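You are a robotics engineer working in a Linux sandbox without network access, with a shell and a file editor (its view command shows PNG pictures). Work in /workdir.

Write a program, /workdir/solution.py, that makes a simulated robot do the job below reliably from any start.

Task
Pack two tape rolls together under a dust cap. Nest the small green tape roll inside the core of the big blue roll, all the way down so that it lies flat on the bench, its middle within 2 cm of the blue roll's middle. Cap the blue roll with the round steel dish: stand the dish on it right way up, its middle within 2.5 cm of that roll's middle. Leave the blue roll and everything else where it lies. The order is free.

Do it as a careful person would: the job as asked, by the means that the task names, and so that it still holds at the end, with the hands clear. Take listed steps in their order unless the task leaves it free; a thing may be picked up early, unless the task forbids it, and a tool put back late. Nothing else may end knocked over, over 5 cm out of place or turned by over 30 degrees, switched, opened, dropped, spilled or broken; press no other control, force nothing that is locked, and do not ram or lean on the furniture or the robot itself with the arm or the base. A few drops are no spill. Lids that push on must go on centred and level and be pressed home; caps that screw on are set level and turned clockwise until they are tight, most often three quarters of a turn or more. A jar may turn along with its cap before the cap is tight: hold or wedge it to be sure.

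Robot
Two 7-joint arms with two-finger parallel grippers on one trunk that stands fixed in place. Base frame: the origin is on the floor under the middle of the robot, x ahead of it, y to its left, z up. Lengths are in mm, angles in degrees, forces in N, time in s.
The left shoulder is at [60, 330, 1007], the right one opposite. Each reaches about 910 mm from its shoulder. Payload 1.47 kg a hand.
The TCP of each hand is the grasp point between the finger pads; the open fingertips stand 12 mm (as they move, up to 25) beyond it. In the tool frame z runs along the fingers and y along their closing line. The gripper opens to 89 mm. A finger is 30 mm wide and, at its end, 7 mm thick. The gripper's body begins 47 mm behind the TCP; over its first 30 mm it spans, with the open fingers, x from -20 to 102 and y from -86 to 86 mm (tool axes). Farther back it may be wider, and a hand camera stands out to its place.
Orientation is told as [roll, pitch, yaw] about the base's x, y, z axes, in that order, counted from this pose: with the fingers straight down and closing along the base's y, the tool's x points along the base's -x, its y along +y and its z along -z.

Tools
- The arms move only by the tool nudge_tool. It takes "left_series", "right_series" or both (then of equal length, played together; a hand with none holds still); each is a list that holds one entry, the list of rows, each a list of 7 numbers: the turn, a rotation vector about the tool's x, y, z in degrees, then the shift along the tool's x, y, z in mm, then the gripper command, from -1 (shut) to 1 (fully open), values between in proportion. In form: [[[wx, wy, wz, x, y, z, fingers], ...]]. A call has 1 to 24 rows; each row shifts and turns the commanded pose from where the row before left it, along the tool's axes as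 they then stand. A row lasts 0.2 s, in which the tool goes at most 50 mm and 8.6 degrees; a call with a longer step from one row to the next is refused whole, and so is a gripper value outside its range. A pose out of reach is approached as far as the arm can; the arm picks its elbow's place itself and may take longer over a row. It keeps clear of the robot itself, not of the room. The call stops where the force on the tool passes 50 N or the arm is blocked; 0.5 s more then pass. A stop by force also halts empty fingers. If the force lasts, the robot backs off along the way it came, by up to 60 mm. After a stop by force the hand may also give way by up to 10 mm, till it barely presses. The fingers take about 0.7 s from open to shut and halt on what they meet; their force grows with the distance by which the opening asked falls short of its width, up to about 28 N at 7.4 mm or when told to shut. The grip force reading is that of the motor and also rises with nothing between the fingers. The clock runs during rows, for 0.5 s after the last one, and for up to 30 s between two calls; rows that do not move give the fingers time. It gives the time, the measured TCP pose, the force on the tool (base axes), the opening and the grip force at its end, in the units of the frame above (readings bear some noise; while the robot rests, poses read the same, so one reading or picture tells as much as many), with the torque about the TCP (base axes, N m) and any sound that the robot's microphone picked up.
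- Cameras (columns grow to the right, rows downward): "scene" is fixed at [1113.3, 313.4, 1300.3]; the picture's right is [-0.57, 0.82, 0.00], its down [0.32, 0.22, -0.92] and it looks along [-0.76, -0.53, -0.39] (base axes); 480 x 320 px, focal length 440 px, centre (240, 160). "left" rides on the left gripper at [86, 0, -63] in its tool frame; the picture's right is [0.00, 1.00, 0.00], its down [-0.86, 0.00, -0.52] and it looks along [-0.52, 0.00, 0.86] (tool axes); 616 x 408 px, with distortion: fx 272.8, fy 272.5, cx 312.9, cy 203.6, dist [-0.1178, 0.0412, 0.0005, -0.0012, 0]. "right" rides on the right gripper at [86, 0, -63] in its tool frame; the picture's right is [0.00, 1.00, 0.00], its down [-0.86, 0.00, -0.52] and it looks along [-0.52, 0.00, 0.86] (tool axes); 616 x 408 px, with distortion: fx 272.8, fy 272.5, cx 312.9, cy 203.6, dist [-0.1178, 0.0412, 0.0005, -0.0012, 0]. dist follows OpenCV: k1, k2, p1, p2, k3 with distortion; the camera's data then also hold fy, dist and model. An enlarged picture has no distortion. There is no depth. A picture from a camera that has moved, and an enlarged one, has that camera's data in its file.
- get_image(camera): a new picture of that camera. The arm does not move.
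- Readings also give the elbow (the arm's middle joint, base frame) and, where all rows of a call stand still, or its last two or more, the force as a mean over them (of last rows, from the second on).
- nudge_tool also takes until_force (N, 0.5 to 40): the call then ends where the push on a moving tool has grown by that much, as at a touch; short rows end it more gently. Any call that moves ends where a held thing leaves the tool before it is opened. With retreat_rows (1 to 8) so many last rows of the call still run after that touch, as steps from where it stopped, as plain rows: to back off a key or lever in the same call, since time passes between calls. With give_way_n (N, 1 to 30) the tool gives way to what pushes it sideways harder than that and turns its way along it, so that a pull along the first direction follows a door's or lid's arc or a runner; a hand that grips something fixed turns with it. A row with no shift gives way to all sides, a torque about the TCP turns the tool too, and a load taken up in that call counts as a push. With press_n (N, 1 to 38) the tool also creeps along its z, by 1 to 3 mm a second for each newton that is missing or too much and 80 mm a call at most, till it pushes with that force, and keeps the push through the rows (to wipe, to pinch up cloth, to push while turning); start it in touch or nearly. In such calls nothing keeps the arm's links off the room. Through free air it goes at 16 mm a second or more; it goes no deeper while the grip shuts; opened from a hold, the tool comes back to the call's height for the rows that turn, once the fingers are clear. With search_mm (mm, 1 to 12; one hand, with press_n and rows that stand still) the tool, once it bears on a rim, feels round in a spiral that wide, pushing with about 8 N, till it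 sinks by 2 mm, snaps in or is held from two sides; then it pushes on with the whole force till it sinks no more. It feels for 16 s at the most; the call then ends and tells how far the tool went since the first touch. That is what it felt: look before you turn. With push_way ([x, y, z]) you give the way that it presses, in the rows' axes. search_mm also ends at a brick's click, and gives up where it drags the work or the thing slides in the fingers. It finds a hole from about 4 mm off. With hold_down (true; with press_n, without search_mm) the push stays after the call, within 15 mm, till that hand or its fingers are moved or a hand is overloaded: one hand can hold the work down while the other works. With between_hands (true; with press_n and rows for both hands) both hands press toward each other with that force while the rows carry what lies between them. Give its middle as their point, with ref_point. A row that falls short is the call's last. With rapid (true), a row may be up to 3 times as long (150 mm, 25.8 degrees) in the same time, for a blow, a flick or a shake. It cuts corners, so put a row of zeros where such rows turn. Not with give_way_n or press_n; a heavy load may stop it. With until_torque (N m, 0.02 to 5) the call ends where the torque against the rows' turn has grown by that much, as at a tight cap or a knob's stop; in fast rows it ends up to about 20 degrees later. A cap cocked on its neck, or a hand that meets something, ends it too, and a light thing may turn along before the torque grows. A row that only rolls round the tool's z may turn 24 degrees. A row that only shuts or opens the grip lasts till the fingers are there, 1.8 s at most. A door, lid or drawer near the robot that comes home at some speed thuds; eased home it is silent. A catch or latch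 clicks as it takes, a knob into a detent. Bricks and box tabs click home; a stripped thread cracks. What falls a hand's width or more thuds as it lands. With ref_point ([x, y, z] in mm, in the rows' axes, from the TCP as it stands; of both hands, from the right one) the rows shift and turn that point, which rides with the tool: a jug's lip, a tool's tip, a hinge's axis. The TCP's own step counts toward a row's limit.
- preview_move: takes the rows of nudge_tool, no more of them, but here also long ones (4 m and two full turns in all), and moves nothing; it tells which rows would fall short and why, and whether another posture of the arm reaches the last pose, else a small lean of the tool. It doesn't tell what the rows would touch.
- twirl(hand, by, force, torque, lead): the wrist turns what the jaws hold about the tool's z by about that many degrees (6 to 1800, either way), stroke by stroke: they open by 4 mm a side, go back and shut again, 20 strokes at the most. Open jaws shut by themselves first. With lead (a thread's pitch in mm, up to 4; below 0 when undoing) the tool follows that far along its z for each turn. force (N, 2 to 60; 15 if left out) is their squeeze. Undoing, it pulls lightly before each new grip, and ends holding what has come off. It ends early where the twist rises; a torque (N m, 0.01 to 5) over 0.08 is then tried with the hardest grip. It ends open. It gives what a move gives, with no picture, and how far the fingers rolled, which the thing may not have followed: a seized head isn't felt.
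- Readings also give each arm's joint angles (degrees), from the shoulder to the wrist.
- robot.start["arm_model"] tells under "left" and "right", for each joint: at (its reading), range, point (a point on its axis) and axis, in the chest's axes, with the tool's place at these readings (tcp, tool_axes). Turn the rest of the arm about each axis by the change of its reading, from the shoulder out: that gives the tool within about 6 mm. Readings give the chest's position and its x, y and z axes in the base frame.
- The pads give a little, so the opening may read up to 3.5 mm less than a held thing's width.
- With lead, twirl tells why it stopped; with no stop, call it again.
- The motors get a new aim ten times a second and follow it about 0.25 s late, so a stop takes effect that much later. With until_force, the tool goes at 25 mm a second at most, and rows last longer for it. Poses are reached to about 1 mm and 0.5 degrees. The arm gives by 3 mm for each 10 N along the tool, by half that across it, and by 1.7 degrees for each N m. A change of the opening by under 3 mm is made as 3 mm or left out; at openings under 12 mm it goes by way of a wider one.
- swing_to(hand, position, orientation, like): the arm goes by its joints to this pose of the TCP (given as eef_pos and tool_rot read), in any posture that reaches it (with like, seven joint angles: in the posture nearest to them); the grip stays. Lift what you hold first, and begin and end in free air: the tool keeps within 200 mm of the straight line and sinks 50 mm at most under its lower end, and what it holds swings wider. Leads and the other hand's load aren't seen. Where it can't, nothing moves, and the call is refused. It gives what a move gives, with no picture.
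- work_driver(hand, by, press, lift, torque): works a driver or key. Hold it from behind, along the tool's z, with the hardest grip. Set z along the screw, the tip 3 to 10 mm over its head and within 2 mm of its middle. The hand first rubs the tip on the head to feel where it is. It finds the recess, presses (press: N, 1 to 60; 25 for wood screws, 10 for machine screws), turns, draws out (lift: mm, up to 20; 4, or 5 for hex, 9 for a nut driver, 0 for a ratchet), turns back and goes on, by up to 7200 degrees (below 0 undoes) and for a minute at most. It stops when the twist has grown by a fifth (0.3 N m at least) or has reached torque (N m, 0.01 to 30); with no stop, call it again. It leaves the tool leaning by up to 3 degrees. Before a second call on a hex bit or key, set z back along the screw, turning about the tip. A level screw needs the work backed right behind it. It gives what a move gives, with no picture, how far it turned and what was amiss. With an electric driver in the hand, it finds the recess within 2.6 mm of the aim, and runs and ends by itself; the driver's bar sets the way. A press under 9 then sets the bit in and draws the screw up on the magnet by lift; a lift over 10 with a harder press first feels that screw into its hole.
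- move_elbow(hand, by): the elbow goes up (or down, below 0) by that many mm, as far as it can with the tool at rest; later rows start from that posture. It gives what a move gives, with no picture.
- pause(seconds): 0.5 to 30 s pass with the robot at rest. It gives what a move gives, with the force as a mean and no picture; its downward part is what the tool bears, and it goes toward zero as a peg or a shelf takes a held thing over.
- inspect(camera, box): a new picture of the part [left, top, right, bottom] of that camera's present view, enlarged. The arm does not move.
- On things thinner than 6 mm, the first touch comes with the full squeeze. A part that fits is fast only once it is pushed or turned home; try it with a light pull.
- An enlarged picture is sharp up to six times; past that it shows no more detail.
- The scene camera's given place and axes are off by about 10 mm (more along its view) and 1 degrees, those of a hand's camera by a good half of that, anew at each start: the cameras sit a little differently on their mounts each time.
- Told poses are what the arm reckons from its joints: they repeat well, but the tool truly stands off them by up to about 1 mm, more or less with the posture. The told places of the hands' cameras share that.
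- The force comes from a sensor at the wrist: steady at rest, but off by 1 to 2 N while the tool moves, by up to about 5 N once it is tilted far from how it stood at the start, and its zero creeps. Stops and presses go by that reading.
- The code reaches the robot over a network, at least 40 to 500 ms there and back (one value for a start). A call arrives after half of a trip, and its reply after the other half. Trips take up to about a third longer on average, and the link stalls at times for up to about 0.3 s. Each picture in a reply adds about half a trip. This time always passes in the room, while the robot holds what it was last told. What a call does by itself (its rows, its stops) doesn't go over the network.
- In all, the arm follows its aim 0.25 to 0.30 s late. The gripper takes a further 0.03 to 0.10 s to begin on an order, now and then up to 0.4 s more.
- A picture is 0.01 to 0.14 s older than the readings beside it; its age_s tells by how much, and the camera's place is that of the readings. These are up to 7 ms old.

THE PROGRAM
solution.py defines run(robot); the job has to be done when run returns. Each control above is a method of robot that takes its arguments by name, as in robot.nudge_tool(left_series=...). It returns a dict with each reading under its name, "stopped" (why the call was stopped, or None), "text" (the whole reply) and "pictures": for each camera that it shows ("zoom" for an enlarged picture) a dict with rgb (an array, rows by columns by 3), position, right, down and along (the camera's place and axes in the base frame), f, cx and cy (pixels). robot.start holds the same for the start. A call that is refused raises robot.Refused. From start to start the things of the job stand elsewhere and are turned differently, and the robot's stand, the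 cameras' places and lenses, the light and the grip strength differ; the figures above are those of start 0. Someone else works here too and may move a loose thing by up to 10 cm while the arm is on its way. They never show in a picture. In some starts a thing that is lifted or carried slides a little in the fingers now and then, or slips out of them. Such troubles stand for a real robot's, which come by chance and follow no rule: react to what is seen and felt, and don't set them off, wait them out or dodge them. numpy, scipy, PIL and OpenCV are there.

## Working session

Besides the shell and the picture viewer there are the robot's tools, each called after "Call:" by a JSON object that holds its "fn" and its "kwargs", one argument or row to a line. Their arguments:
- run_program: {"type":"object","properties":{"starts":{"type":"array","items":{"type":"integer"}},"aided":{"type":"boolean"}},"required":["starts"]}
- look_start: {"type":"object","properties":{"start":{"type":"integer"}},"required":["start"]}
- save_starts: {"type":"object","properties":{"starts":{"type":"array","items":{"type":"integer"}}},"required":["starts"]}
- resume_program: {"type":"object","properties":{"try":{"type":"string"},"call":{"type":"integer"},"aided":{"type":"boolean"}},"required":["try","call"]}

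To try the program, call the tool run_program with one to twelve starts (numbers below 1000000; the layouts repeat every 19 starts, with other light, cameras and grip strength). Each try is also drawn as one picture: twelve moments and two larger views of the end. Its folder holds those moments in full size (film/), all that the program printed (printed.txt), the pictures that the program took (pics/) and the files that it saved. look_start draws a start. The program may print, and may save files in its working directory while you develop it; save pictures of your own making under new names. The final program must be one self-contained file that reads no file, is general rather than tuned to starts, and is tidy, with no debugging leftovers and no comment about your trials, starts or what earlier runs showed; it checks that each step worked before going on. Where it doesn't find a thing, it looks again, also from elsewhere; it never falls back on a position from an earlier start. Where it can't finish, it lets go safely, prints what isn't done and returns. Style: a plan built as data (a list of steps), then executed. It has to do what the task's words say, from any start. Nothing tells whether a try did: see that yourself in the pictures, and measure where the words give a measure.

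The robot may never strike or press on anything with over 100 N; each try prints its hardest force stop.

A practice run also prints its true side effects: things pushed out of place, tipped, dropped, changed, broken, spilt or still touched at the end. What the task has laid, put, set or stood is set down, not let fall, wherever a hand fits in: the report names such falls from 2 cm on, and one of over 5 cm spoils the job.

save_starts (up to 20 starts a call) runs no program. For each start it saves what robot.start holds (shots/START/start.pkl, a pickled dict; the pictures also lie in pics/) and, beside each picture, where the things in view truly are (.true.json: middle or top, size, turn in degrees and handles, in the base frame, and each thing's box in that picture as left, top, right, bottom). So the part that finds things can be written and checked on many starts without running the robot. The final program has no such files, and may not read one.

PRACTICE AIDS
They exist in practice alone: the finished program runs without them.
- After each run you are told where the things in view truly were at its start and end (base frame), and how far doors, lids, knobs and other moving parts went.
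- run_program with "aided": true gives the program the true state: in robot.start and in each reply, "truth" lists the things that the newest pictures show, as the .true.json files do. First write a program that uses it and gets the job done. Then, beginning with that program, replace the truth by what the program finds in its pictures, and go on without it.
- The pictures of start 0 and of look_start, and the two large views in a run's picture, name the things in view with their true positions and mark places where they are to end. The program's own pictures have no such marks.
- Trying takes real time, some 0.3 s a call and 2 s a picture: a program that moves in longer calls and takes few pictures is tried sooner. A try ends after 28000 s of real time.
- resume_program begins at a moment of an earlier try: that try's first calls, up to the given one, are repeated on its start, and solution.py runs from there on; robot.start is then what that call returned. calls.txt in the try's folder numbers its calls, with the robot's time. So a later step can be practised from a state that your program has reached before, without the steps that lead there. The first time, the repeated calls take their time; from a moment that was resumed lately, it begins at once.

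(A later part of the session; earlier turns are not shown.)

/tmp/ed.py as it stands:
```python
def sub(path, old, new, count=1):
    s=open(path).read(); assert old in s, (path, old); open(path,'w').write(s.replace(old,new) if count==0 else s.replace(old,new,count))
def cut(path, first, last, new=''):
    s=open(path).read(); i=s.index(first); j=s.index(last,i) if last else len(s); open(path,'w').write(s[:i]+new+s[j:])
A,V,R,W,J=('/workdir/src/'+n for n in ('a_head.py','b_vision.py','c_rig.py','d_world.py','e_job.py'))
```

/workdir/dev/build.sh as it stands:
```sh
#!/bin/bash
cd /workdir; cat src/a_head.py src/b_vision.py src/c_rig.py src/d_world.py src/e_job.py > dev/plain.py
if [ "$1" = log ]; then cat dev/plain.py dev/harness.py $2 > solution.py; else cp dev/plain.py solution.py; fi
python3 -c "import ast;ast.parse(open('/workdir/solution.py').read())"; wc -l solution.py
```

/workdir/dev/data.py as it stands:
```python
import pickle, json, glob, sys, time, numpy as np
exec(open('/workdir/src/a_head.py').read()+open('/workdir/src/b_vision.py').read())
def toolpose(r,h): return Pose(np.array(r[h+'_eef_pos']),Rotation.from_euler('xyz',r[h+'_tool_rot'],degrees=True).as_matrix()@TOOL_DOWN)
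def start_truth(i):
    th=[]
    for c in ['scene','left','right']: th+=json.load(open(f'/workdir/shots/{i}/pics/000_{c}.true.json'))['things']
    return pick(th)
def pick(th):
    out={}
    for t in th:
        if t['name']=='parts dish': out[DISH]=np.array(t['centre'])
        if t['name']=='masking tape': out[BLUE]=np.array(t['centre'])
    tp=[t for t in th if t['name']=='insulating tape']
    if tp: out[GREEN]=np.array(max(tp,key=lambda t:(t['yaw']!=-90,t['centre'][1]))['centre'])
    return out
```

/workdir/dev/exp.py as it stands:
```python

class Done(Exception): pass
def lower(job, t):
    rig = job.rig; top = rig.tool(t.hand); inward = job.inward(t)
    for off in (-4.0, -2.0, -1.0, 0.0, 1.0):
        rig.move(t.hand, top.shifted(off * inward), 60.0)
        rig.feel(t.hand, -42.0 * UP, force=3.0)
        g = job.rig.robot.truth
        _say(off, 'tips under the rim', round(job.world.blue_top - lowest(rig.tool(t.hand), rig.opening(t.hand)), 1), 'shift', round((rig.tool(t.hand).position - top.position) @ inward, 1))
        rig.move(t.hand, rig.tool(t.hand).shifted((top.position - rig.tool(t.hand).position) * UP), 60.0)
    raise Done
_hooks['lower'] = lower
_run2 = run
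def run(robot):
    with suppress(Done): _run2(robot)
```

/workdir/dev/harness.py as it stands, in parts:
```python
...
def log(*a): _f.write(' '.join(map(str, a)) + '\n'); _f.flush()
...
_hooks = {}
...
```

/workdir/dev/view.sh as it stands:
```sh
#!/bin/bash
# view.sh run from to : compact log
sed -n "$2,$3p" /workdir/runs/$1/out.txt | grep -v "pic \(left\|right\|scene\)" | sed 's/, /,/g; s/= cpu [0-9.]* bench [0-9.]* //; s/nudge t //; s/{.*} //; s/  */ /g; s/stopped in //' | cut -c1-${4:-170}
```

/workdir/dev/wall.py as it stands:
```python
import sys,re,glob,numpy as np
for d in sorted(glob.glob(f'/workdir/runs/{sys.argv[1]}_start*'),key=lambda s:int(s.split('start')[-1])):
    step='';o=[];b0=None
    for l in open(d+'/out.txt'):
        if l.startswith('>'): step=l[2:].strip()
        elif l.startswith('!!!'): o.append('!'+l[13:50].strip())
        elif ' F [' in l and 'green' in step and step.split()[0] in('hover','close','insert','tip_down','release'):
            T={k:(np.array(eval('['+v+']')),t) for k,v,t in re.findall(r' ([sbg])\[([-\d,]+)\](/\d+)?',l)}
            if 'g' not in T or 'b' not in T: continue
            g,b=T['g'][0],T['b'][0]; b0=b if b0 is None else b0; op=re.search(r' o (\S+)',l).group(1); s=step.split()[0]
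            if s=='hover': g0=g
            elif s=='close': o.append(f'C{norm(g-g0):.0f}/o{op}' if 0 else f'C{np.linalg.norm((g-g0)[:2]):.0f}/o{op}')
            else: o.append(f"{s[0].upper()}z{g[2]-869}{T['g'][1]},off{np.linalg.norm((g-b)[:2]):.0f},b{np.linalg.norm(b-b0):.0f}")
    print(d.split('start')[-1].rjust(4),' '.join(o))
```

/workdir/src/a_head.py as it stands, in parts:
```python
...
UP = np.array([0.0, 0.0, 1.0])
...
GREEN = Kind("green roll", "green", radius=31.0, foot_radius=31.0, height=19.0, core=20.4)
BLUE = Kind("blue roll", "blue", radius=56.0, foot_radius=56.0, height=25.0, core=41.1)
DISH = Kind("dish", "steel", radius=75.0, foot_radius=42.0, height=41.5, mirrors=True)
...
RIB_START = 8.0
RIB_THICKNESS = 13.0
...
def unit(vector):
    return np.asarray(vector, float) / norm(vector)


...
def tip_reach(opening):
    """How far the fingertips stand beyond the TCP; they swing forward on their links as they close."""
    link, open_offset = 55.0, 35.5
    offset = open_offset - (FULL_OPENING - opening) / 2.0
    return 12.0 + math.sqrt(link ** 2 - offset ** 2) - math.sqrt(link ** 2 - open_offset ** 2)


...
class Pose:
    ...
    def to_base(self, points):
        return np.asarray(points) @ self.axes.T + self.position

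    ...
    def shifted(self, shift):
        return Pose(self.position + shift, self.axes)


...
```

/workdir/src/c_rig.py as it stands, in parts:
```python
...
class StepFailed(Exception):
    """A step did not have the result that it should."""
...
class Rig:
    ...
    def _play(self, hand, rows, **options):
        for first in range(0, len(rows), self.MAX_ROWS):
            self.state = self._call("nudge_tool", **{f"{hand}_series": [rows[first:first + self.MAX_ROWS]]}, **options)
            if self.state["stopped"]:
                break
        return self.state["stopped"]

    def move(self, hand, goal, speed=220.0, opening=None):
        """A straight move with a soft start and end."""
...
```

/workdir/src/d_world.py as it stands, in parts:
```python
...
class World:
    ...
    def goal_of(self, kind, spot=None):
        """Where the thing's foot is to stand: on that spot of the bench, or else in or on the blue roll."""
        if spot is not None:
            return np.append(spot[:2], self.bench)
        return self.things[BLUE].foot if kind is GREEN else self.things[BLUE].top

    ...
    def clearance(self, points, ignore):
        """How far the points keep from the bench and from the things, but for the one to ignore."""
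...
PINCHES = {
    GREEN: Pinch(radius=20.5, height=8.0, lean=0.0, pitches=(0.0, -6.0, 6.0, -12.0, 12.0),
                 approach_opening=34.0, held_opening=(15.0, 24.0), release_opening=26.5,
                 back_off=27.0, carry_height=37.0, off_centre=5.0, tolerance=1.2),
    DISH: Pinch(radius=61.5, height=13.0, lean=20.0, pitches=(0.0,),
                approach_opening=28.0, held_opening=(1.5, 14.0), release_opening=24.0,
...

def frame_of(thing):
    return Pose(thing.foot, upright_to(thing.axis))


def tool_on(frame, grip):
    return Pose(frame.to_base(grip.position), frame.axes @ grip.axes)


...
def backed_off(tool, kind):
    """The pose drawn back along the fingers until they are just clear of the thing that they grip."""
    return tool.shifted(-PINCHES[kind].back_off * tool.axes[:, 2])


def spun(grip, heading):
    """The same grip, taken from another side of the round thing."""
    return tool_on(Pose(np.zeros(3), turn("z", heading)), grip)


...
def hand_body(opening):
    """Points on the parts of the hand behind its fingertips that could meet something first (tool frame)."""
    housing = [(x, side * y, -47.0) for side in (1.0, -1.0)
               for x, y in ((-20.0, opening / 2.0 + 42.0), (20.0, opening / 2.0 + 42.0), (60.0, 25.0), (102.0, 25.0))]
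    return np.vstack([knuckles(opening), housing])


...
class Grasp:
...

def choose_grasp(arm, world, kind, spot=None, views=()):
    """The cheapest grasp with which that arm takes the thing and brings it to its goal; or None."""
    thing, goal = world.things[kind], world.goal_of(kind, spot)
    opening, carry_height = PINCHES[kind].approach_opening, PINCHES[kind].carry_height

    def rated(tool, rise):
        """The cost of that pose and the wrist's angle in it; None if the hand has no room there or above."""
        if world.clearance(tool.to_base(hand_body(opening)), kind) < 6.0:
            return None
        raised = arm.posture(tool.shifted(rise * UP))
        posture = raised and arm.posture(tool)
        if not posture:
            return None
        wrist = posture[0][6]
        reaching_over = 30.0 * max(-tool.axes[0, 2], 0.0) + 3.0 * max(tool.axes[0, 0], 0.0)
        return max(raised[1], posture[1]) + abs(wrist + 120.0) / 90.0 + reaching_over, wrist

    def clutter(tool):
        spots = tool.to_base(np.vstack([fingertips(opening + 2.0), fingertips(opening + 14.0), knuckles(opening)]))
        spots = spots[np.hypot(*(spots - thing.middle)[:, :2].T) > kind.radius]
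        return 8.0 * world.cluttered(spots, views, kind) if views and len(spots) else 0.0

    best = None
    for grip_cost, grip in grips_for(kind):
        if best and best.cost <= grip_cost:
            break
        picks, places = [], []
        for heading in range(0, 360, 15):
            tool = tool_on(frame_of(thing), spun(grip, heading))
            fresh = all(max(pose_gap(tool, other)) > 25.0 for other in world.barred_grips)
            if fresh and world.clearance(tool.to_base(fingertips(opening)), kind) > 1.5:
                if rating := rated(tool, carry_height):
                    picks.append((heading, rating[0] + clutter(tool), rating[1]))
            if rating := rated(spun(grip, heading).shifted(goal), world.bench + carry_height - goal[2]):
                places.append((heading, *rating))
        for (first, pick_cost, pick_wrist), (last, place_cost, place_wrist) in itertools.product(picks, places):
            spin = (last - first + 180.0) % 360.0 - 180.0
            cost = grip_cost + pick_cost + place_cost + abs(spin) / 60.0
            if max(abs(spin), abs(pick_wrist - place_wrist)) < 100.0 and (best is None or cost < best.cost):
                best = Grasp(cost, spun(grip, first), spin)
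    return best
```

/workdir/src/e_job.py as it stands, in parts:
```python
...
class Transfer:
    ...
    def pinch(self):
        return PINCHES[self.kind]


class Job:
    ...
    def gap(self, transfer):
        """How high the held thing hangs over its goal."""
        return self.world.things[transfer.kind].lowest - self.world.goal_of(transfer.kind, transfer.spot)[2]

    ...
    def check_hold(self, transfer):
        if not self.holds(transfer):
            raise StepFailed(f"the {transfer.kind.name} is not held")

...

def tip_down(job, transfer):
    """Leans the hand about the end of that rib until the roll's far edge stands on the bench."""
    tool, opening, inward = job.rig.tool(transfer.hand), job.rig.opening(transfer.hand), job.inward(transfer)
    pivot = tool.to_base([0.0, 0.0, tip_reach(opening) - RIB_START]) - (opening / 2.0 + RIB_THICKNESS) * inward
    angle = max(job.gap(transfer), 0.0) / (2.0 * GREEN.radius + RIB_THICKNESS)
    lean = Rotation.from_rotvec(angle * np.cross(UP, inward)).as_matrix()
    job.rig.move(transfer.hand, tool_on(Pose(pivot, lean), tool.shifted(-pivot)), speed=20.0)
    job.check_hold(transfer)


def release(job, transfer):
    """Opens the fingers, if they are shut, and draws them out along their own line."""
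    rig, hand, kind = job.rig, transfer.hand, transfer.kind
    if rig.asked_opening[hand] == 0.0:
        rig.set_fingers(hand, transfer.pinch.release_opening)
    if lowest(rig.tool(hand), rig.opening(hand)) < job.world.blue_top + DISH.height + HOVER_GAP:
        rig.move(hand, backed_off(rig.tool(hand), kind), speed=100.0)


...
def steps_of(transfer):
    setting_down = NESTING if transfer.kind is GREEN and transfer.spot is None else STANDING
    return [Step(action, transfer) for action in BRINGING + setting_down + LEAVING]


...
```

Call:
{"fn": "run_program", "kwargs": {
  "starts": [28,32,33,34],
  "aided": true
}}

```text
start 28: the program ran to its end; ended at 66 s after 47 calls; force stops 0; side effects: none; picture: runs/018_start28/film.png
truly, at the start (base frame, mm): insulating tape middle [666.0, 177.0, 869.0], turned -11.0 degrees; bench front top [570.0, 225.0, 860.0], turned -90.0 degrees; parts dish middle [625.0, 463.0, 881.0], turned -84.0 degrees; masking tape middle [525.0, 291.0, 872.0], turned -90.0 degrees; insulating tape middle [610.0, -79.0, 869.0], turned -90.0 degrees; transmitter switch middle [779.0, -45.0, 905.0], turned to -12.0 degrees (shut -12.0, open 12.0)
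truly, at the end (base frame, mm): bench front top [570.0, 225.0, 860.0], turned -90.0 degrees; parts dish middle [526.0, 288.0, 906.0], turned -84.0 degrees; masking tape middle [527.0, 289.0, 872.0], turned -90.0 degrees; vice jaw middle [449.0, -830.0, 930.0], slid to 0.0 (shut 0.0, open 80.0); vice screw bar middle [375.0, -830.0, 906.0], turned to 0.0 degrees (shut 0.0, open -200.0)
truly, parts that move: transmitter switch turns from -12 (shut) to 12 (open) degrees: -12 at the start, -12 to -12 on the way, -12 at the end; flap lever turns from -25 (shut) to 25 (open) degrees: -25 at the start, -25 to -25 on the way, -25 at the end; tweezers prong turns from 0 (shut) to 5 (open) degrees: -0 at the start, -0 to -0 on the way, -0 at the end; vice jaw slides from 0 (shut) to 80 (open) mm: 0 at the start, 0 to 0 on the way, 0 at the end; vice screw bar turns from 0 (shut) to -200 (open) degrees: 0 at the start, 0 to 0 on the way, 0 at the end

start 32: the program ran to its end; ended at 67 s after 48 calls; force stops 0; side effects: none; picture: runs/018_start32/film.png
truly, at the start (base frame, mm): insulating tape middle [572.0, -192.0, 869.0], turned -50.0 degrees; bench front top [620.0, 175.0, 860.0], turned -90.0 degrees; parts dish middle [645.0, 335.0, 881.0], turned -38.0 degrees; masking tape middle [559.0, -28.0, 872.0], turned -90.0 degrees; insulating tape middle [660.0, -155.0, 869.0], turned -90.0 degrees
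truly, at the end (base frame, mm): bench front top [620.0, 175.0, 860.0], turned -90.0 degrees; parts dish middle [560.0, -25.0, 906.0], turned -38.0 degrees; masking tape middle [560.0, -27.0, 872.0], turned -90.0 degrees
truly, parts that move: aileron trim knob turns from -90 (shut) to 90 (open) degrees: -0 at the start, -0 to -0 on the way, -0 at the end; transmitter switch turns from -12 (shut) to 12 (open) degrees: -12 at the start, -12 to -12 on the way, -12 at the end; flap lever turns from -25 (shut) to 25 (open) degrees: -25 at the start, -25 to -25 on the way, -25 at the end; aileron stick turns from 0 (shut) to 25 (open) degrees: 0 at the start, 0 to 0 on the way, 0 at the end; servo horn turns from -62 (shut) to 62 (open) degrees: 20 at the start, 20 to 20 on the way, 20 at the end; tester switch turns from -12 (shut) to 12 (open) degrees: -12 at the start, -12 to -12 on the way, -12 at the end; tester knob turns from -120 (shut) to 120 (open) degrees: -0 at the start, -0 to -0 on the way, -0 at the end; master switch turns from -12 (shut) to 12 (open) degrees: -12 at the start, -12 to -12 on the way, -12 at the end

start 33: the program ran to its end; ended at 70 s after 47 calls; force stops 0; side effects: none; picture: runs/018_start33/film.png
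truly, at the start (base frame, mm): insulating tape middle [683.0, -353.0, 869.0], turned 154.0 degrees; bench front top [570.0, 175.0, 860.0], turned -90.0 degrees; parts dish middle [573.0, 319.0, 881.0], turned -137.0 degrees; masking tape middle [504.0, -14.0, 872.0], turned -90.0 degrees; vice screw bar middle [375.0, -880.0, 906.0], turned to 0.0 degrees (shut 0.0, open -200.0); vice jaw middle [450.0, -880.0, 930.0], slid to 0.0 (shut 0.0, open 80.0); insulating tape middle [566.0, -300.0, 869.0], turned -90.0 degrees; bench scale tare button middle [739.0, -620.0, 879.0], slid to -0.0 (shut 0.0, open 2.0)
truly, at the end (base frame, mm): insulating tape middle [503.0, -17.0, 869.0], turned 150.0 degrees; bench front top [570.0, 175.0, 860.0], turned -90.0 degrees; parts dish middle [507.0, -12.0, 906.0], turned -137.0 degrees; masking tape middle [507.0, -12.0, 872.0], turned -90.0 degrees; insulating tape middle [566.0, -300.0, 869.0], turned -90.0 degrees
truly, parts that move: vice screw bar turns from 0 (shut) to -200 (open) degrees: 0 at the start, 0 to 0 on the way, 0 at the end; vice jaw slides from 0 (shut) to 80 (open) mm: 0 at the start, 0 to 0 on the way, 0 at the end; bench scale tare button slides from 0 (shut) to 2 (open) mm: -0 at the start, -0 to -0 on the way, -0 at the end; servo horn turns from -62 (shut) to 62 (open) degrees: 20 at the start, 20 to 20 on the way, 20 at the end; aileron trim knob turns from -90 (shut) to 90 (open) degrees: -0 at the start, -0 to -0 on the way, -0 at the end; tester knob turns from -120 (shut) to 120 (open) degrees: -0 at the start, -0 to -0 on the way, -0 at the end; aileron stick turns from 0 (shut) to 25 (open) degrees: 0 at the start, 0 to 0 on the way, 0 at the end; transmitter switch turns from -12 (shut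) to 12 (open) degrees: -12 at the start, -12 to -12 on the way, -12 at the end

start 34: the program ran to its end; ended at 77 s after 47 calls; force stops 0; side effects: none; picture: runs/018_start34/film.png
truly, at the start (base frame, mm): insulating tape middle [532.0, -217.0, 869.0], turned -138.0 degrees; bench front top [570.0, 125.0, 860.0], turned -90.0 degrees; parts dish middle [594.0, 157.0, 881.0], turned 16.0 degrees; masking tape middle [646.0, -121.0, 872.0], turned -90.0 degrees; insulating tape middle [610.0, -306.0, 869.0], turned -90.0 degrees; aileron trim knob middle [782.0, -255.0, 910.0], turned to -0.0 degrees (shut -90.0, open 90.0)
truly, at the end (base frame, mm): insulating tape middle [643.0, -125.0, 869.0], turned -136.0 degrees; bench front top [570.0, 125.0, 860.0], turned -90.0 degrees; parts dish middle [645.0, -120.0, 906.0], turned 20.0 degrees; masking tape middle [648.0, -120.0, 872.0], turned -91.0 degrees; insulating tape middle [610.0, -306.0, 869.0], turned -90.0 degrees
truly, parts that move: aileron trim knob turns from -90 (shut) to 90 (open) degrees: -0 at the start, -0 to -0 on the way, -0 at the end; transmitter switch turns from -12 (shut) to 12 (open) degrees: -12 at the start, -12 to -12 on the way, -12 at the end; flap lever turns from -25 (shut) to 25 (open) degrees: -25 at the start, -25 to -25 on the way, -25 at the end; aileron stick turns from 0 (shut) to 25 (open) degrees: 0 at the start, 0 to 0 on the way, 0 at the end; servo horn turns from -62 (shut) to 62 (open) degrees: 20 at the start, 20 to 20 on the way, 20 at the end; tester switch turns from -12 (shut) to 12 (open) degrees: -12 at the start, -12 to -12 on the way, -12 at the end; tester knob turns from -120 (shut) to 120 (open) degrees: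 -0 at the start, -0 to -0 on the way, -0 at the end
```

```bash
cd /workdir; python3 dev/wall.py 018;  dev/view.sh 018_start33 1 70 175 | sed -n 24,40p | sed 's/s\[573,319,881\]//; s/| s [^|]*|/|/'
```

```text
  28 C1/o21.2 Iz11,off4,b0 Tz6/7,off4,b1 Rz0,off4,b3 Rz0,off4,b3
  32 C1/o21.2 Iz10,off6,b0 Tz5/7,off5,b0 Rz1,off4,b2 Rz0,off5,b2
  33 C1/o20.8 Iz11,off5,b0 Tz6/7,off4,b0 Rz0,off6,b3 Rz0,off6,b3
  34 C1/o21.2 Iz11,off6,b0 Tz5/8,off4,b0 Rz0,off8,b1 Rz0,off7,b1
 16 28.8 r [566.3,-92.4,932.0] [0,0,-60] F [-0.1,-0.3,-0.3] o 21.2 25.7  b[504,-14,872] g[548,-102,908] 
 | b [ 0.9 -0.7 0.8] t0 s0.47 | g [ 0.8 -0.1 -0.8] t0 s0.86
> align right green roll
 18 31.4 r [517.1,-6.8,931.2] [0,0,-60] F [0.1,0.0,-0.2] o 21.2 26.5  b[504,-14,872] g[499,-17,908] 
 | b [0.2 0.2 0.8] t0 s0.68 | g [ 0.4 0.4 -0.9] t0 s0.89
> insert right green roll
 20 33.8 r [517.8,-7.0,903.0] [0,0,-60] F [0.0,0.2,0.1] o 21.2 25.6  b[504,-14,872] g[500,-17,880] 
 | b [0.2 0.3 0.8] t0 s0.81 | g [ 0.1 0.2 -1.1] t0 s0.00
> tip_down right green roll
 22 35.2 r [515.6,-7.8,900.4] [7,0,-60] F [0.0,0.1,-0.1] o 21.2 25.8  b[504,-14,872] g[500,-16,875]/7 
 | b [0.2 0.3 0.8] t0 s0.81 | g [ 0.1 -0.8 3.9] t0 s0.00
> release right green roll
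 23 36.5 r [515.5,-7.8,900.5] [7,0,-60] F [0.0,0.0,0.2] o 26.0 0.0  b[507,-13,872] g[503,-17,869] 
 24 37.8 r [513.1,-9.6,927.0] [7,0,-60] F [0.0,-0.1,0.2] o 26.0 0.1  b[507,-13,872] g[503,-17,869] 
 | b [-2.8 -0.7 0.8] t0 s0.81 | g [-2.9 0.2 9.9] t0 s0.00
> confirm right green roll
 | b [0.2 0.3 0.8] t0 s0.92 | g [0.2 0.7 0.8] t0 s0.76
```

```bash
cd /workdir; python3 - <<'EOF'
exec(open('/tmp/ed.py').read())
cut(J,'def tip_down(','def release(','''def tip_down(job, transfer):
    """Leans the hand about the end of that rib until the roll's far edge stands on the bench."""
    tool, opening, inward = job.rig.tool(transfer.hand), job.rig.opening(transfer.hand), job.inward(transfer)
    pivot = tool.to_base([0.0, 0.0, tip_reach(opening) - RIB_START]) - (opening / 2.0 + RIB_THICKNESS) * inward
    angle = max(job.gap(transfer) + 1.0, 0.0) / (2.0 * GREEN.radius + RIB_THICKNESS)
    lean = Rotation.from_rotvec(angle * np.cross(UP, inward)).as_matrix()
    room_to_open = 1.5 * inward
    job.rig.move(transfer.hand, tool_on(Pose(pivot + room_to_open, lean), tool.shifted(-pivot)), speed=20.0)
    job.check_hold(transfer)


''')
sub(W,'release_opening=26.5','release_opening=25.8')
EOF
cat > dev/exp_drop.py <<'EOF'

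_count = [0]
def _dropping(real):
    def step(job, t):
        if t.kind is KIND and _count[0] < len(DISTS) and t.spot is None:
            seed = int(abs(job.rig.robot.start['right_eef_pos'][1] * 10 + job.world.things[BLUE].top[0] // 20)) + _count[0]
            rng = np.random.default_rng(seed); d = rng.uniform(*DISTS[_count[0]]); a = rng.uniform(0, 6.28); _count[0] += 1
            if KIND is DISH or d > 60: a = rng.uniform(0.3, 1.9) * (1 if KIND is DISH else -1)
            log('DROP', round(d), round(math.degrees(a)))
            job.rig.move(t.hand, job.rig.tool(t.hand).shifted(np.array([d * math.cos(a), d * math.sin(a), 0]) - (job.world.things[KIND].top - job.world.things[BLUE].top) * (1, 1, 0)), 100.0)
            job.rig._play(t.hand, [[0.0] * 6 + [t.pinch.release_opening / 44.4 - 1]] * 2)
            raise StepFailed('TEST DROP')
        return real(job, t)
    step.__name__ = real.__name__
    return step
_hooks['lower'] = _dropping(lower); _hooks['insert'] = _dropping(insert)
EOF
(cat dev/exp_drop.py; echo "KIND, DISTS = GREEN, [(58, 80), (40, 54), (26, 38)]") > dev/exp.py; dev/build.sh log dev/exp.py
```

```text
1347 solution.py
```

Call:
{"fn": "run_program", "kwargs": {
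  "starts": [35,36,37],
  "aided": true
}}

```text
start 35: the program ran to its end; ended at 213 s after 130 calls; force stops 0; side effects: none; picture: runs/019_start35/film.png
truly, at the start (base frame, mm): insulating tape middle [482.0, -252.0, 869.0], turned -31.0 degrees; bench front top [570.0, 175.0, 860.0], turned -90.0 degrees; parts dish middle [536.0, 233.0, 881.0], turned -157.0 degrees; masking tape middle [608.0, -202.0, 872.0], turned -90.0 degrees; insulating tape middle [610.0, -450.0, 869.0], turned -90.0 degrees
truly, at the end (base frame, mm): bench front top [570.0, 175.0, 860.0], turned -90.0 degrees; parts dish middle [608.0, -201.0, 906.0], turned -160.0 degrees; masking tape middle [608.0, -203.0, 872.0], turned -90.0 degrees; insulating tape middle [610.0, -450.0, 869.0], turned -90.0 degrees
truly, parts that move: aileron trim knob turns from -90 (shut) to 90 (open) degrees: -0 at the start, -0 to -0 on the way, -0 at the end; servo horn turns from -62 (shut) to 62 (open) degrees: 20 at the start, 20 to 20 on the way, 20 at the end; transmitter switch turns from -12 (shut) to 12 (open) degrees: -12 at the start, -12 to -12 on the way, -12 at the end; aileron stick turns from 0 (shut) to 25 (open) degrees: 0 at the start, 0 to 0 on the way, 0 at the end; flap lever turns from -25 (shut) to 25 (open) degrees: -25 at the start, -25 to -25 on the way, -25 at the end; tester switch turns from -12 (shut) to 12 (open) degrees: -12 at the start, -12 to -12 on the way, -12 at the end; tester knob turns from -120 (shut) to 120 (open) degrees: -0 at the start, -0 to -0 on the way, -0 at the end; tweezers prong turns from 0 (shut) to 5 (open) degrees: -0 at the start, -0 to -0 on the way, -0 at the end
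Setback: TEST DROP.
Setback: TEST DROP.
Setback: TEST DROP.
Setback: the dish has been moved.

start 36: the program ran to its end; ended at 148 s after 130 calls; force stops 0; side effects: none; picture: runs/019_start36/film.png
truly, at the start (base frame, mm): insulating tape middle [574.0, -236.0, 869.0], turned 142.0 degrees; bench front top [620.0, 175.0, 860.0], turned -90.0 degrees; parts dish middle [674.0, 304.0, 881.0], turned -2.0 degrees; masking tape middle [596.0, -104.0, 872.0], turned -90.0 degrees; insulating tape middle [660.0, -376.0, 869.0], turned -90.0 degrees
truly, at the end (base frame, mm): bench front top [620.0, 175.0, 860.0], turned -90.0 degrees; parts dish middle [596.0, -103.0, 906.0], turned -3.0 degrees; masking tape middle [598.0, -103.0, 872.0], turned -90.0 degrees; insulating tape middle [660.0, -376.0, 869.0], turned -90.0 degrees
truly, parts that move: aileron trim knob turns from -90 (shut) to 90 (open) degrees: -0 at the start, -0 to -0 on the way, -0 at the end; servo horn turns from -62 (shut) to 62 (open) degrees: 20 at the start, 20 to 20 on the way, 20 at the end; transmitter switch turns from -12 (shut) to 12 (open) degrees: -12 at the start, -12 to -12 on the way, -12 at the end; aileron stick turns from 0 (shut) to 25 (open) degrees: 0 at the start, 0 to 0 on the way, 0 at the end; flap lever turns from -25 (shut) to 25 (open) degrees: -25 at the start, -25 to -25 on the way, -25 at the end; tester switch turns from -12 (shut) to 12 (open) degrees: -12 at the start, -12 to -12 on the way, -12 at the end; tester knob turns from -120 (shut) to 120 (open) degrees: -0 at the start, -0 to -0 on the way, -0 at the end; tweezers prong turns from 0 (shut) to 5 (open) degrees: -0 at the start, -0 to -0 on the way, -0 at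 the end
Setback: the green roll has been moved.
Setback: TEST DROP.
Setback: TEST DROP.
Setback: TEST DROP.

start 37: the program ran to its end; ended at 248 s after 147 calls; force stops 0; side effects: none; picture: runs/019_start37/film.png
truly, at the start (base frame, mm): insulating tape middle [593.0, -457.0, 869.0], turned -57.0 degrees; bench front top [620.0, 175.0, 860.0], turned -90.0 degrees; parts dish middle [649.0, 166.0, 881.0], turned 115.0 degrees; masking tape middle [685.0, -5.0, 872.0], turned -90.0 degrees; vice screw bar middle [425.0, -880.0, 906.0], turned to 0.0 degrees (shut 0.0, open -200.0); vice jaw middle [500.0, -880.0, 930.0], slid to 0.0 (shut 0.0, open 80.0)
truly, at the end (base frame, mm): insulating tape middle [686.0, -2.0, 869.0], turned -60.0 degrees; bench front top [620.0, 175.0, 860.0], turned -90.0 degrees; parts dish middle [681.0, -5.0, 906.0], turned 114.0 degrees; masking tape middle [682.0, -5.0, 872.0], turned -90.0 degrees; insulating tape middle [660.0, -363.0, 869.0], turned -90.0 degrees
truly, parts that move: vice screw bar turns from 0 (shut) to -200 (open) degrees: 0 at the start, 0 to 0 on the way, 0 at the end; vice jaw slides from 0 (shut) to 80 (open) mm: 0 at the start, 0 to 0 on the way, 0 at the end; servo horn turns from -62 (shut) to 62 (open) degrees: 20 at the start, 20 to 20 on the way, 20 at the end; bench scale tare button slides from 0 (shut) to 2 (open) mm: -0 at the start, -0 to -0 on the way, -0 at the end; aileron trim knob turns from -90 (shut) to 90 (open) degrees: -0 at the start, -0 to -0 on the way, -0 at the end; tester knob turns from -120 (shut) to 120 (open) degrees: -0 at the start, -0 to -0 on the way, -0 at the end; tester switch turns from -12 (shut) to 12 (open) degrees: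 -12 at the start, -12 to -12 on the way, -12 at the end; transmitter switch turns from -12 (shut) to 12 (open) degrees: -12 at the start, -12 to -12 on the way, -12 at the end
Setback: TEST DROP.
Setback: the right hand fell short by 28 mm and 0 degrees.
Setback: the right hand fell short by 16 mm and 0 degrees.
Setback: the right hand fell short by 19 mm and 0 degrees.
```

```bash
cd /workdir; python3 dev/wall.py 019 | sed 's/ [IT]z[^ ]*,off[0-9][0-9][^ ]*//g'; for s in 35 36 37; do echo == $s; grep -A12 DROP\  runs/019_start$s/out.txt | awk '/^DROP/{print} /^> survey/{getline; }  / F \[/{l=$0} /^> let_go/{sub(/.* b\[/,"b[",l); print l}' | tr '\n' ' '; echo; grep -A5 "^> survey" runs/019_start$s/out.txt | grep "   =" | sed 's/.*| g/g/' | tr '\n' ' '; done; echo; dev/view.sh 019_start37 1 200 175 | grep -B4 "fell short" | head -7| sed 's/s\[649,166,881\]//; s/| s [^|]*|/|/'
```

```text
  35 C1/o20.4 !TEST DROP. C3/o20.9 !TEST DROP. C1/o21.6 !TEST DROP. C1/o21.1 Iz11,off5,b1 Tz5/8,off5,b1 Rz0,off5,b1 Rz0,off5,b1 !the dish has been moved.
  36 !the green roll has been moved. C1/o20.9 !TEST DROP. C1/o20.9 !TEST DROP. C1/o21.1 !TEST DROP. C1/o20.4 Iz11,off5,b0 Tz5/8,off6,b0 Rz0,off6,b1 Rz0,off6,b1
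  37 C0/o21.3 !TEST DROP. C1/o21.3 !the right hand fell short by 28 mm an C0/o21.3 !the right hand fell short by 16 mm an C0/o21.3 Iz10/1,off4,b1 Tz7/4,off3,b2 Tz7/4,off3,b1 Rz0,off4,b2 Rz0,off5,b3 Rz0,off6,b4 !the right hand fell short by 19 mm an
== 35
DROP 58 127 b[608,-202,872] g[575,-155,893]/15  DROP 53 194 b[608,-203,872] g[557,-212,895]/6  DROP 33 159 b[608,-203,872] g[574,-192,894]  
g [ 5.1  0.7 -4.2] t0 s1.00 g [ 1.6 -1.   0.9] t33 s0.94 g [ 0.8 -1.5 -0.4] t0 s0.86 g [ 0.8 -1.6  0.6] t0 s0.85 g [-0.1 -1.   0.6] t0 s0.74 == 36
DROP 79 -70 b[596,-104,872] g[632,-184,869]  DROP 50 303 b[596,-104,872] g[620,-146,894]  DROP 36 119 b[596,-104,872] g[578,-75,894]  
g [ 2.  -2.5 -3.4] t0 s0.99 g [-0.7 -0.6  1.4] t0 s0.94 g [-1.   0.3  0.6] t0 s0.83 g [-1.1 -0.   0.6] t0 s0.89 g [ 0.1 -0.9  0.6] t0 s0.85 == 37
DROP 67 -102 b[685,-5,872] g[671,-81,883]/29  DROP 45 11 b[685,-5,872] g[701,-1,908] ['right hand out of reach, approached as far as the arm can: row 1 (row 1: the arm is stre DROP 34 18 b[685,-4,872] g[701,2,907] ['right hand out of reach, approached as far as the arm can: row 1 (row 1: the arm is stre 
g [ 6.8  1.7 -3.5] t0 s0.69 
DROP 45 11
 49 88.8 r [683.5,-10.7,931.8] [0,0,-60] F [0.2,0.1,-0.6] o 20.6 28.2  b[685,-5,872] g[701,-1,907] ['right hand out of reach,approached as far as the arm can: ro
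 50 89.8 r [683.5,-11.0,932.3] [0,0,-60] F [0.1,0.0,-0.4] o 20.6 27.7  b[685,-5,872] g[701,-1,908] ['right hand out of reach,approached as far as the arm can: ro
 | b [ 0.3 -0.2 0.7] t0 s0.69 | g [-11.9 -2. -0.8] t0 s0.86
!!! Setback: the right hand fell short by 28 mm and 0 degrees.
--
DROP 34 18
```

```bash
cd /workdir; n=$(grep -n "^> tip_down" runs/019_start37/out.txt | head -1 | cut -d: -f1); dev/view.sh 019_start37 $((n-5)) $((n+42)) 215 | sed 's/s\[649,166,881\]//; s/| s [^|]*|/|/' | grep -v "^ |"; grep -o "right hand out of reach.*" runs/019_start37/calls.txt | tail -1 | cut -c1-400
```

```text
> insert right green roll
 109 190.9 r [671.2,-11.2,902.9] [0,0,-60] F [0.0,-0.3,-0.8] o 20.6 28.6  b[685,-4,872] g[689,-2,879]/1 
> tip_down right green roll
 111 192.6 r [672.5,-10.7,901.1] [-4,0,-60] F [-0.3,-0.2,-0.4] o 20.6 28.4  b[686,-3,872] g[689,-2,876]/4 ['right hand out of reach,approached as far as the arm can: row 2 (row 2: the arm is stre
 112 193.9 r [671.3,-11.7,900.8] [-4,0,-60] F [0.1,-0.1,-0.5] o 20.6 27.9  b[685,-4,872] g[688,-3,876]/4 
> release right green roll
 113 195.4 r [671.2,-11.0,900.8] [-4,0,-60] F [0.0,-0.1,-0.3] o 25.9 0.0  b[683,-5,872] g[686,-2,869] 
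 114 196.6 r [669.6,-12.0,907.4] [-4,0,-60] F [0.1,0.1,0.0] o 25.9 0.0  b[682,-5,872] g[686,-2,869] ['right hand out of reach,approached as far as the arm can: row 2 (row 2: the arm is stre
 115 197.7 r [669.6,-11.9,909.4] [-4,0,-60] F [-0.2,-0.2,-0.3] o 25.9 0.2  b[681,-5,872] g[686,-2,869] ['right hand out of reach,approached as far as the arm can: row 1 (row 1: the arm is stre
!!! Setback: the right hand fell short by 19 mm and 0 degrees.
> let_go
 117 200.2 r [668.2,-12.5,915.9] [-4,0,-60] F [0.0,-0.1,-0.3] o 25.9 0.1  b[681,-5,872] g[686,-2,869] ['right hand out of reach,approached as far as the arm can: row 2 (row 2: the arm is stre
 118 201.5 r [667.2,-13.3,921.2] [-4,0,-60] F [0.2,-0.1,-0.2] o 25.9 0.0  b[681,-5,872] g[686,-2,869] ['right hand out of reach,approached as far as the arm can: row 1 (row 1: the arm is stre
 119 203.4 r [614.0,-40.9,1036.1] [-4,0,-60] F [0.0,-0.3,-0.2] o 25.9 0.0  b[681,-5,872] g[686,-2,869] 
> survey
 123 swing t 210.0 r [379.4,-479.7,1130.0] [0,0,-55] F [-0.2,-0.3,-0.1] o 25.9 0.1  b[681,-5,872] g[686,-2,869] 
 124 swing t 212.9 l [469.9,90.8,1129.6] [0,0,5] F [-0.6,-0.3,0.2] o 88.9 0.1  b[681,-5,872] g[686,-2,869] 
> make_room right dish
 126 swing t 217.0 l [380.9,479.7,1130.1] [0,0,55] F [-0.3,-0.1,0.2] o 88.9 0.1  b[681,-5,872] g[686,-2,869] 
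> approach right dish
 127 swing t 220.5 r [612.9,105.0,1027.0] [20,0,-30] F [-0.3,-0.2,-0.5] o 25.9 0.1  b[681,-5,872] g[686,-2,869] 
 128 222.6 r [612.8,105.0,1027.1] [20,0,-30] F [-0.4,-0.2,-0.6] o 29.0 0.0  b[681,-5,872] g[686,-2,869] 
> hover right dish
 130 225.3 r [606.9,91.9,937.0] [20,0,-30] F [-0.2,-0.1,-0.3] o 29.0 0.0  b[681,-5,872] g[686,-2,869] 
> descend right dish
 132 228.9 r [614.9,106.1,897.0] [20,0,-30] F [-0.3,-0.2,-0.4] o 29.0 0.1  b[681,-5,872] g[686,-2,869] 
> close right dish
 134 230.8 r [614.8,105.8,897.1] [20,0,-30] F [-1.0,-0.6,-0.4] o 5.9 28.1 s[650,167,881] b[681,-5,872] g[686,-2,869] 
> lift right dish
```

```bash
cd /workdir; python3 - <<'EOF'
exec(open('/tmp/ed.py').read())
cut(J,'def tip_down(','def release(','''def tip_down(job, transfer):
    """Leans the hand over until the roll's far edge stands on the bench."""
    rig, hand = job.rig, transfer.hand
    rig.move(hand, leaned_over(rig.tool(hand), job.inward(transfer), max(job.gap(transfer) + 1.0, 0.0)), speed=20.0)
    job.check_hold(transfer)


''')
sub(W,'def spun(grip','''def leaned_over(tool, inward, drop):
    """The pose in which the green roll's far edge hangs lower by the drop, while the outer finger's rib does not."""
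    opening, room_to_open = np.mean(PINCHES[GREEN].held_opening), 1.5
    rib_end = tool.to_base([0.0, 0.0, tip_reach(opening) - RIB_START]) - (opening / 2.0 + RIB_THICKNESS) * inward
    lean = Rotation.from_rotvec(drop / (2.0 * GREEN.radius + RIB_THICKNESS) * np.cross(UP, inward)).as_matrix()
    return tool_on(Pose(rib_end + room_to_open * inward, lean), tool.shifted(-rib_end))


def spun(grip''')
sub(W,'held_opening=(15.0, 24.0)','held_opening=(17.0, 24.5)')
cut(W,'def choose_grasp(','    def clutter(','''def choose_grasp(arm, world, kind, spot=None, views=()):
    """The cheapest grasp with which that arm takes the thing and brings it to its goal; or None."""
    thing, goal, pinch = world.things[kind], world.goal_of(kind, spot), PINCHES[kind]
    opening = pinch.approach_opening

    def rated(tool, *further_poses):
        """The cost of these poses and the wrist's angle in the first; None if the hand has no room or reach."""
        if world.clearance(tool.to_base(hand_body(opening)), kind) < 6.0:
            return None
        postures = list(itertools.takewhile(bool, map(arm.posture, (*further_poses, tool))))
        if len(postures) <= len(further_poses):
            return None
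        wrist = postures[-1][0][6]
        reaching_over = 30.0 * max(-tool.axes[0, 2], 0.0) + 3.0 * max(tool.axes[0, 0], 0.0)
        return max(cost for _, cost in postures) + abs(wrist + 120.0) / 90.0 + reaching_over, wrist

    def placing_poses(grip):
        inward = -unit(grip.position * (1.0, 1.0, 0.0))
        tool = grip.shifted(goal + pinch.off_centre * inward)
        poses = [tool, tool.shifted((world.bench + pinch.carry_height - goal[2]) * UP)]
        if is_nesting(kind, spot):
            drop = BLUE.height - RIB_START - pinch.height + 2.0
            poses.append(backed_off(leaned_over(tool.shifted(drop * UP), inward, drop), kind))
        return poses

''')
sub(W,'rated(tool, carry_height)','rated(tool, tool.shifted(pinch.carry_height * UP))')
sub(W,'rated(spun(grip, heading).shifted(goal), world.bench + carry_height - goal[2])','rated(*placing_poses(spun(grip, heading)))')
sub(W,'def frame_of(','''def is_nesting(kind, spot):
    return kind is GREEN and spot is None


def frame_of(''')
sub(J,'NESTING if transfer.kind is GREEN and transfer.spot is None else','NESTING if is_nesting(transfer.kind, transfer.spot) else')
EOF
dev/build.sh log; time (seq 0 18 | xargs -P 2 -n 10 python3 dev/off2.py | sort -n)
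```

```text
1346 solution.py
0  rr rr rl rr rr rr rr
1  rr rr rr rr rl rr rr
2  r(6)l r(6)l l(6)l r(6)l r(6)l rl r(6)l
3  rr rr rr rr rr rr lr
4  rl rl rl ll rl rl ll
5  r(6)r r(6)l r(12)r r(6)r r(6)r r*lr r(6)r
6  ll ll ll rl ll ll rl
7  rr rl rr rr rr rr rr
8  rl rr rr ll rl rr rl
9  ll ll ll ll ll ll ll
10  rl rl rl rl rr rl rl
11  ll lr lr r(6)l lr l(12)l ll
12  ll ll rl rl ll rl rl
13  rl rr rl rl rl rl rl
14  rl rr rl rl rl rl rl
15  rr rr r(12)r rr rl rr rr
16  rr rl rr rr rl rr rr
17  rl rl rl rl rl rl rl
18  r(6)r r(6)l rr r(6)r r(6)l rr r(6)r
real	4m5.126s
user	7m39.676s
sys	0m2.093s
```

Call:
{"fn": "run_program", "kwargs": {
  "starts": [40,43,56],
  "aided": true
}}

```text
start 40: the program ran to its end; ended at 88 s after 62 calls; force stops 0; side effects: none; picture: runs/020_start40/film.png
truly, at the start (base frame, mm): insulating tape middle [541.0, -94.0, 869.0], turned 88.0 degrees; bench front top [620.0, 175.0, 860.0], turned -90.0 degrees; parts dish middle [625.0, 284.0, 881.0], turned -44.0 degrees; masking tape middle [704.0, -65.0, 872.0], turned -90.0 degrees
truly, at the end (base frame, mm): bench front top [620.0, 175.0, 860.0], turned -90.0 degrees; parts dish middle [704.0, -62.0, 906.0], turned -44.0 degrees; masking tape middle [704.0, -63.0, 872.0], turned -91.0 degrees; insulating tape middle [660.0, -409.0, 869.0], turned -90.0 degrees
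truly, parts that move: transmitter switch turns from -12 (shut) to 12 (open) degrees: -12 at the start, -12 to -12 on the way, -12 at the end; aileron trim knob turns from -90 (shut) to 90 (open) degrees: -0 at the start, -0 to -0 on the way, -0 at the end; flap lever turns from -25 (shut) to 25 (open) degrees: -25 at the start, -25 to -25 on the way, -25 at the end; aileron stick turns from 0 (shut) to 25 (open) degrees: 0 at the start, 0 to 0 on the way, 0 at the end; servo horn turns from -62 (shut) to 62 (open) degrees: 20 at the start, 20 to 20 on the way, 20 at the end
Setback: the fingers did not get down beside the green roll.

start 43: the program ran to its end; ended at 82 s after 49 calls; force stops 0; side effects: none; picture: runs/020_start43/film.png
truly, at the start (base frame, mm): insulating tape middle [561.0, -284.0, 869.0], turned -113.0 degrees; bench front top [620.0, 225.0, 860.0], turned -90.0 degrees; parts dish middle [604.0, 192.0, 881.0], turned -103.0 degrees; masking tape middle [682.0, -10.0, 872.0], turned -90.0 degrees; insulating tape middle [660.0, -328.0, 869.0], turned -90.0 degrees
truly, at the end (base frame, mm): insulating tape middle [681.0, -13.0, 869.0], turned -95.0 degrees; bench front top [620.0, 225.0, 860.0], turned -90.0 degrees; parts dish middle [680.0, -10.0, 906.0], turned -103.0 degrees; masking tape middle [683.0, -10.0, 872.0], turned -90.0 degrees; insulating tape middle [660.0, -328.0, 869.0], turned -90.0 degrees; vice screw bar middle [425.0, -830.0, 906.0], turned to 0.0 degrees (shut 0.0, open -200.0); vice jaw middle [499.0, -830.0, 930.0], slid to 0.0 (shut 0.0, open 80.0)
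truly, parts that move: servo horn turns from -62 (shut) to 62 (open) degrees: 20 at the start, 20 to 20 on the way, 20 at the end; aileron trim knob turns from -90 (shut) to 90 (open) degrees: -0 at the start, -0 to -0 on the way, -0 at the end; aileron stick turns from 0 (shut) to 25 (open) degrees: 0 at the start, 0 to 0 on the way, 0 at the end; transmitter switch turns from -12 (shut) to 12 (open) degrees: -12 at the start, -12 to -12 on the way, -12 at the end; tester switch turns from -12 (shut) to 12 (open) degrees: -12 at the start, -12 to -12 on the way, -12 at the end; tester knob turns from -120 (shut) to 120 (open) degrees: -0 at the start, -0 to -0 on the way, -0 at the end; flap lever turns from -25 (shut) to 25 (open) degrees: -25 at the start, -25 to -25 on the way, -25 at the end; bench scale tare button slides from 0 (shut) to 2 (open) mm: -0 at the start, -0 to -0 on the way, -0 at the end

start 56: the program ran to its end; ended at 75 s after 47 calls; force stops 0; side effects: none; picture: runs/020_start56/film.png
truly, at the start (base frame, mm): insulating tape middle [593.0, -457.0, 869.0], turned -57.0 degrees; bench front top [620.0, 175.0, 860.0], turned -90.0 degrees; parts dish middle [649.0, 166.0, 881.0], turned 115.0 degrees; masking tape middle [685.0, -5.0, 872.0], turned -90.0 degrees; vice screw bar middle [425.0, -880.0, 906.0], turned to 0.0 degrees (shut 0.0, open -200.0); vice jaw middle [499.0, -880.0, 930.0], slid to 0.0 (shut 0.0, open 80.0)
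truly, at the end (base frame, mm): insulating tape middle [686.0, -9.0, 869.0], turned -29.0 degrees; bench front top [620.0, 175.0, 860.0], turned -90.0 degrees; parts dish middle [686.0, -3.0, 906.0], turned 116.0 degrees; masking tape middle [686.0, -3.0, 872.0], turned -90.0 degrees; insulating tape middle [660.0, -363.0, 869.0], turned -90.0 degrees
truly, parts that move: vice screw bar turns from 0 (shut) to -200 (open) degrees: 0 at the start, 0 to 0 on the way, 0 at the end; vice jaw slides from 0 (shut) to 80 (open) mm: 0 at the start, 0 to 0 on the way, 0 at the end; servo horn turns from -62 (shut) to 62 (open) degrees: 20 at the start, 20 to 20 on the way, 20 at the end; bench scale tare button slides from 0 (shut) to 2 (open) mm: -0 at the start, -0 to -0 on the way, -0 at the end; aileron trim knob turns from -90 (shut) to 90 (open) degrees: -0 at the start, -0 to -0 on the way, -0 at the end; tester knob turns from -120 (shut) to 120 (open) degrees: -0 at the start, -0 to -0 on the way, -0 at the end; aileron stick turns from 0 (shut) to 25 (open) degrees: 0 at the start, 0 to 0 on the way, 0 at the end; tester switch turns from -12 (shut) to 12 (open) degrees: -12 at the start, -12 to -12 on the way, -12 at the end
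```

```bash
cd /workdir; python3 dev/wall.py 020; dev/view.sh 020_start40 6 85 170 | sed 's/s\[625,284,881\]//; s/| s [^|]*|/|/' | awk '/^> (let_go|make_room|survey)/{skip=1} /^> (approach|hover|descend|close|lift|carry|align|insert|tip|release)/{skip=0} !skip' | sed -n 3,42p
```

```text
  40 !the fingers did not get down beside t C1/o21.1 Iz11/2,off4,b0 Tz5/7,off4,b0 Rz0,off8,b3 Rz0,off8,b3
  43 C1/o21.6 Iz10,off4,b0 Tz5/7,off4,b0 Rz0,off3,b0 Rz0,off3,b0
  56 C1/o21.5 Iz11/1,off6,b0 Tz4/7,off5,b0 Rz0,off6,b2 Rz0,off6,b2
 6 13.3 r [546.0,-72.3,1014.2] [0,-6,0] F [0.0,-0.1,-0.3] o 33.9 0.0  b[704,-65,872] g[541,-94,869] 
 | b [10.5 2.3 2. ] t0 s0.90 | g [ 0.2 -0.3 2. ] t0 s0.99 (np.float64(6.6),0.0)
> hover right green roll
 8 17.3 r [529.9,-72.7,923.7] [0,-12,0] F [-0.7,-0.5,0.0] o 33.9 0.1  b[704,-65,872] g[541,-94,869] 
 | b [10.5 2.3 2. ] t0 s0.90 | g [0.1 0.5 2. ] t0 s0.94
> descend right green roll
 10 19.4 r [532.0,-73.1,906.7] [0,-12,0] F [-0.5,-0.3,0.1] o 33.9 0.0  b[704,-65,872] g[542,-94,869] ["row 6 (right hand): TOUCH; the commanded pose now lie
 | b [10.5 2.3 2. ] t0 s0.90 | g [-0.9 0.5 2. ] t0 s0.94
!!! Setback: the fingers did not get down beside the green roll.
> approach right green roll
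 17 swing t 30.7 r [549.0,-74.1,1026.0] [0,-6,-30] F [0.1,-0.4,0.1] o 33.9 0.0  b[704,-65,872] g[542,-94,869] 
 18 31.8 r [548.9,-74.1,1026.1] [0,-6,-30] F [-0.3,-0.7,0.4] o 33.9 0.1  b[704,-65,872] g[542,-94,869] 
 | b [-1.2 0.7 2. ] t0 s0.75 | g [0.1 0.1 2. ] t0 s1.00 (np.float64(5.5),30.0)
> hover right green roll
 20 34.6 r [547.0,-74.4,922.4] [0,-6,-30] F [-0.4,-0.4,-0.4] o 33.9 0.1  b[704,-65,872] g[542,-94,869] 
 | b [-1.2 0.7 2. ] t0 s0.75 | g [0.2 0.7 2. ] t0 s0.92
> descend right green roll
 22 37.9 r [550.4,-73.0,886.6] [0,-6,-30] F [0.0,-0.6,0.4] o 33.9 0.0  b[704,-65,872] g[541,-93,869] ["row 11 (right hand): TOUCH; the commanded pose now li
 23 38.9 r [550.0,-74.4,894.7] [0,-6,-30] F [0.1,-0.4,-0.1] o 33.9 0.0  b[704,-65,872] g[541,-93,869] 
 | b [-1.2 0.7 1.3] t0 s0.75 | g [ 1. -0.1 1.3] t0 s0.86
> close right green roll
 25 40.4 r [550.2,-74.3,895.0] [0,-6,-30] F [0.0,-0.4,-0.1] o 21.1 27.8  b[704,-65,872] g[541,-93,870] 
 | b [-1.2 0.7 1.3] t0 s0.75 | g [ 1. -0.1 0.3] t0 s0.86
> lift right green roll
 26 41.7 r [549.9,-75.1,931.7] [0,-6,-30] F [0.1,-0.4,-0.5] o 21.1 27.9  b[704,-65,872] g[541,-94,906]/2 
 | b [-1.2 0.7 1.3] t0 s0.75 | g [ 1.2 -0.6 -0.2] t0 s0.81
> carry right green roll
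 28 43.8 r [603.7,-61.4,934.3] [0,-6,0] F [-0.3,-0.4,-0.5] o 21.1 28.1  b[704,-65,872] g[606,-82,908]/2 
 | b [-1.2 0.7 1.3] t0 s0.75 | g [ 2.3 -0.1 -0.7] t0 s0.67
> align right green roll
 30 46.3 r [699.7,-49.4,933.6] [0,-6,0] F [-0.5,0.0,-0.8] o 21.1 27.9  b[704,-65,872] g[702,-70,908]/2 
 32 47.7 r [701.8,-48.7,933.7] [0,-6,0] F [-0.2,-0.6,-0.9] o 21.1 27.7  b[704,-65,872] g[704,-69,908]/2 
 | b [0.8 0. 1.3] t0 s0.71 | g [ 1.6 -0.4 -0.4] t0 s0.64
> insert right green roll
 34 50.3 r [701.7,-48.4,905.5] [0,-6,0] F [-0.4,0.0,-0.3] o 21.1 27.5  b[704,-65,872] g[704,-69,880]/2 
 | b [0.6 0.4 1.3] t0 s0.85 | g [ 1.6 -0.1 -0.6] t0 s0.00
> tip_down right green roll
 36 51.6 r [702.0,-51.4,902.0] [7,-5,-1] F [-0.3,-0.1,-0.4] o 21.1 28.2  b[704,-65,872] g[703,-69,874]/7 
 | b [0.6 0.4 1.3] t0 s0.85 | g [ 2.6 -0.1 5.4] t0 s0.00
> release right green roll
```

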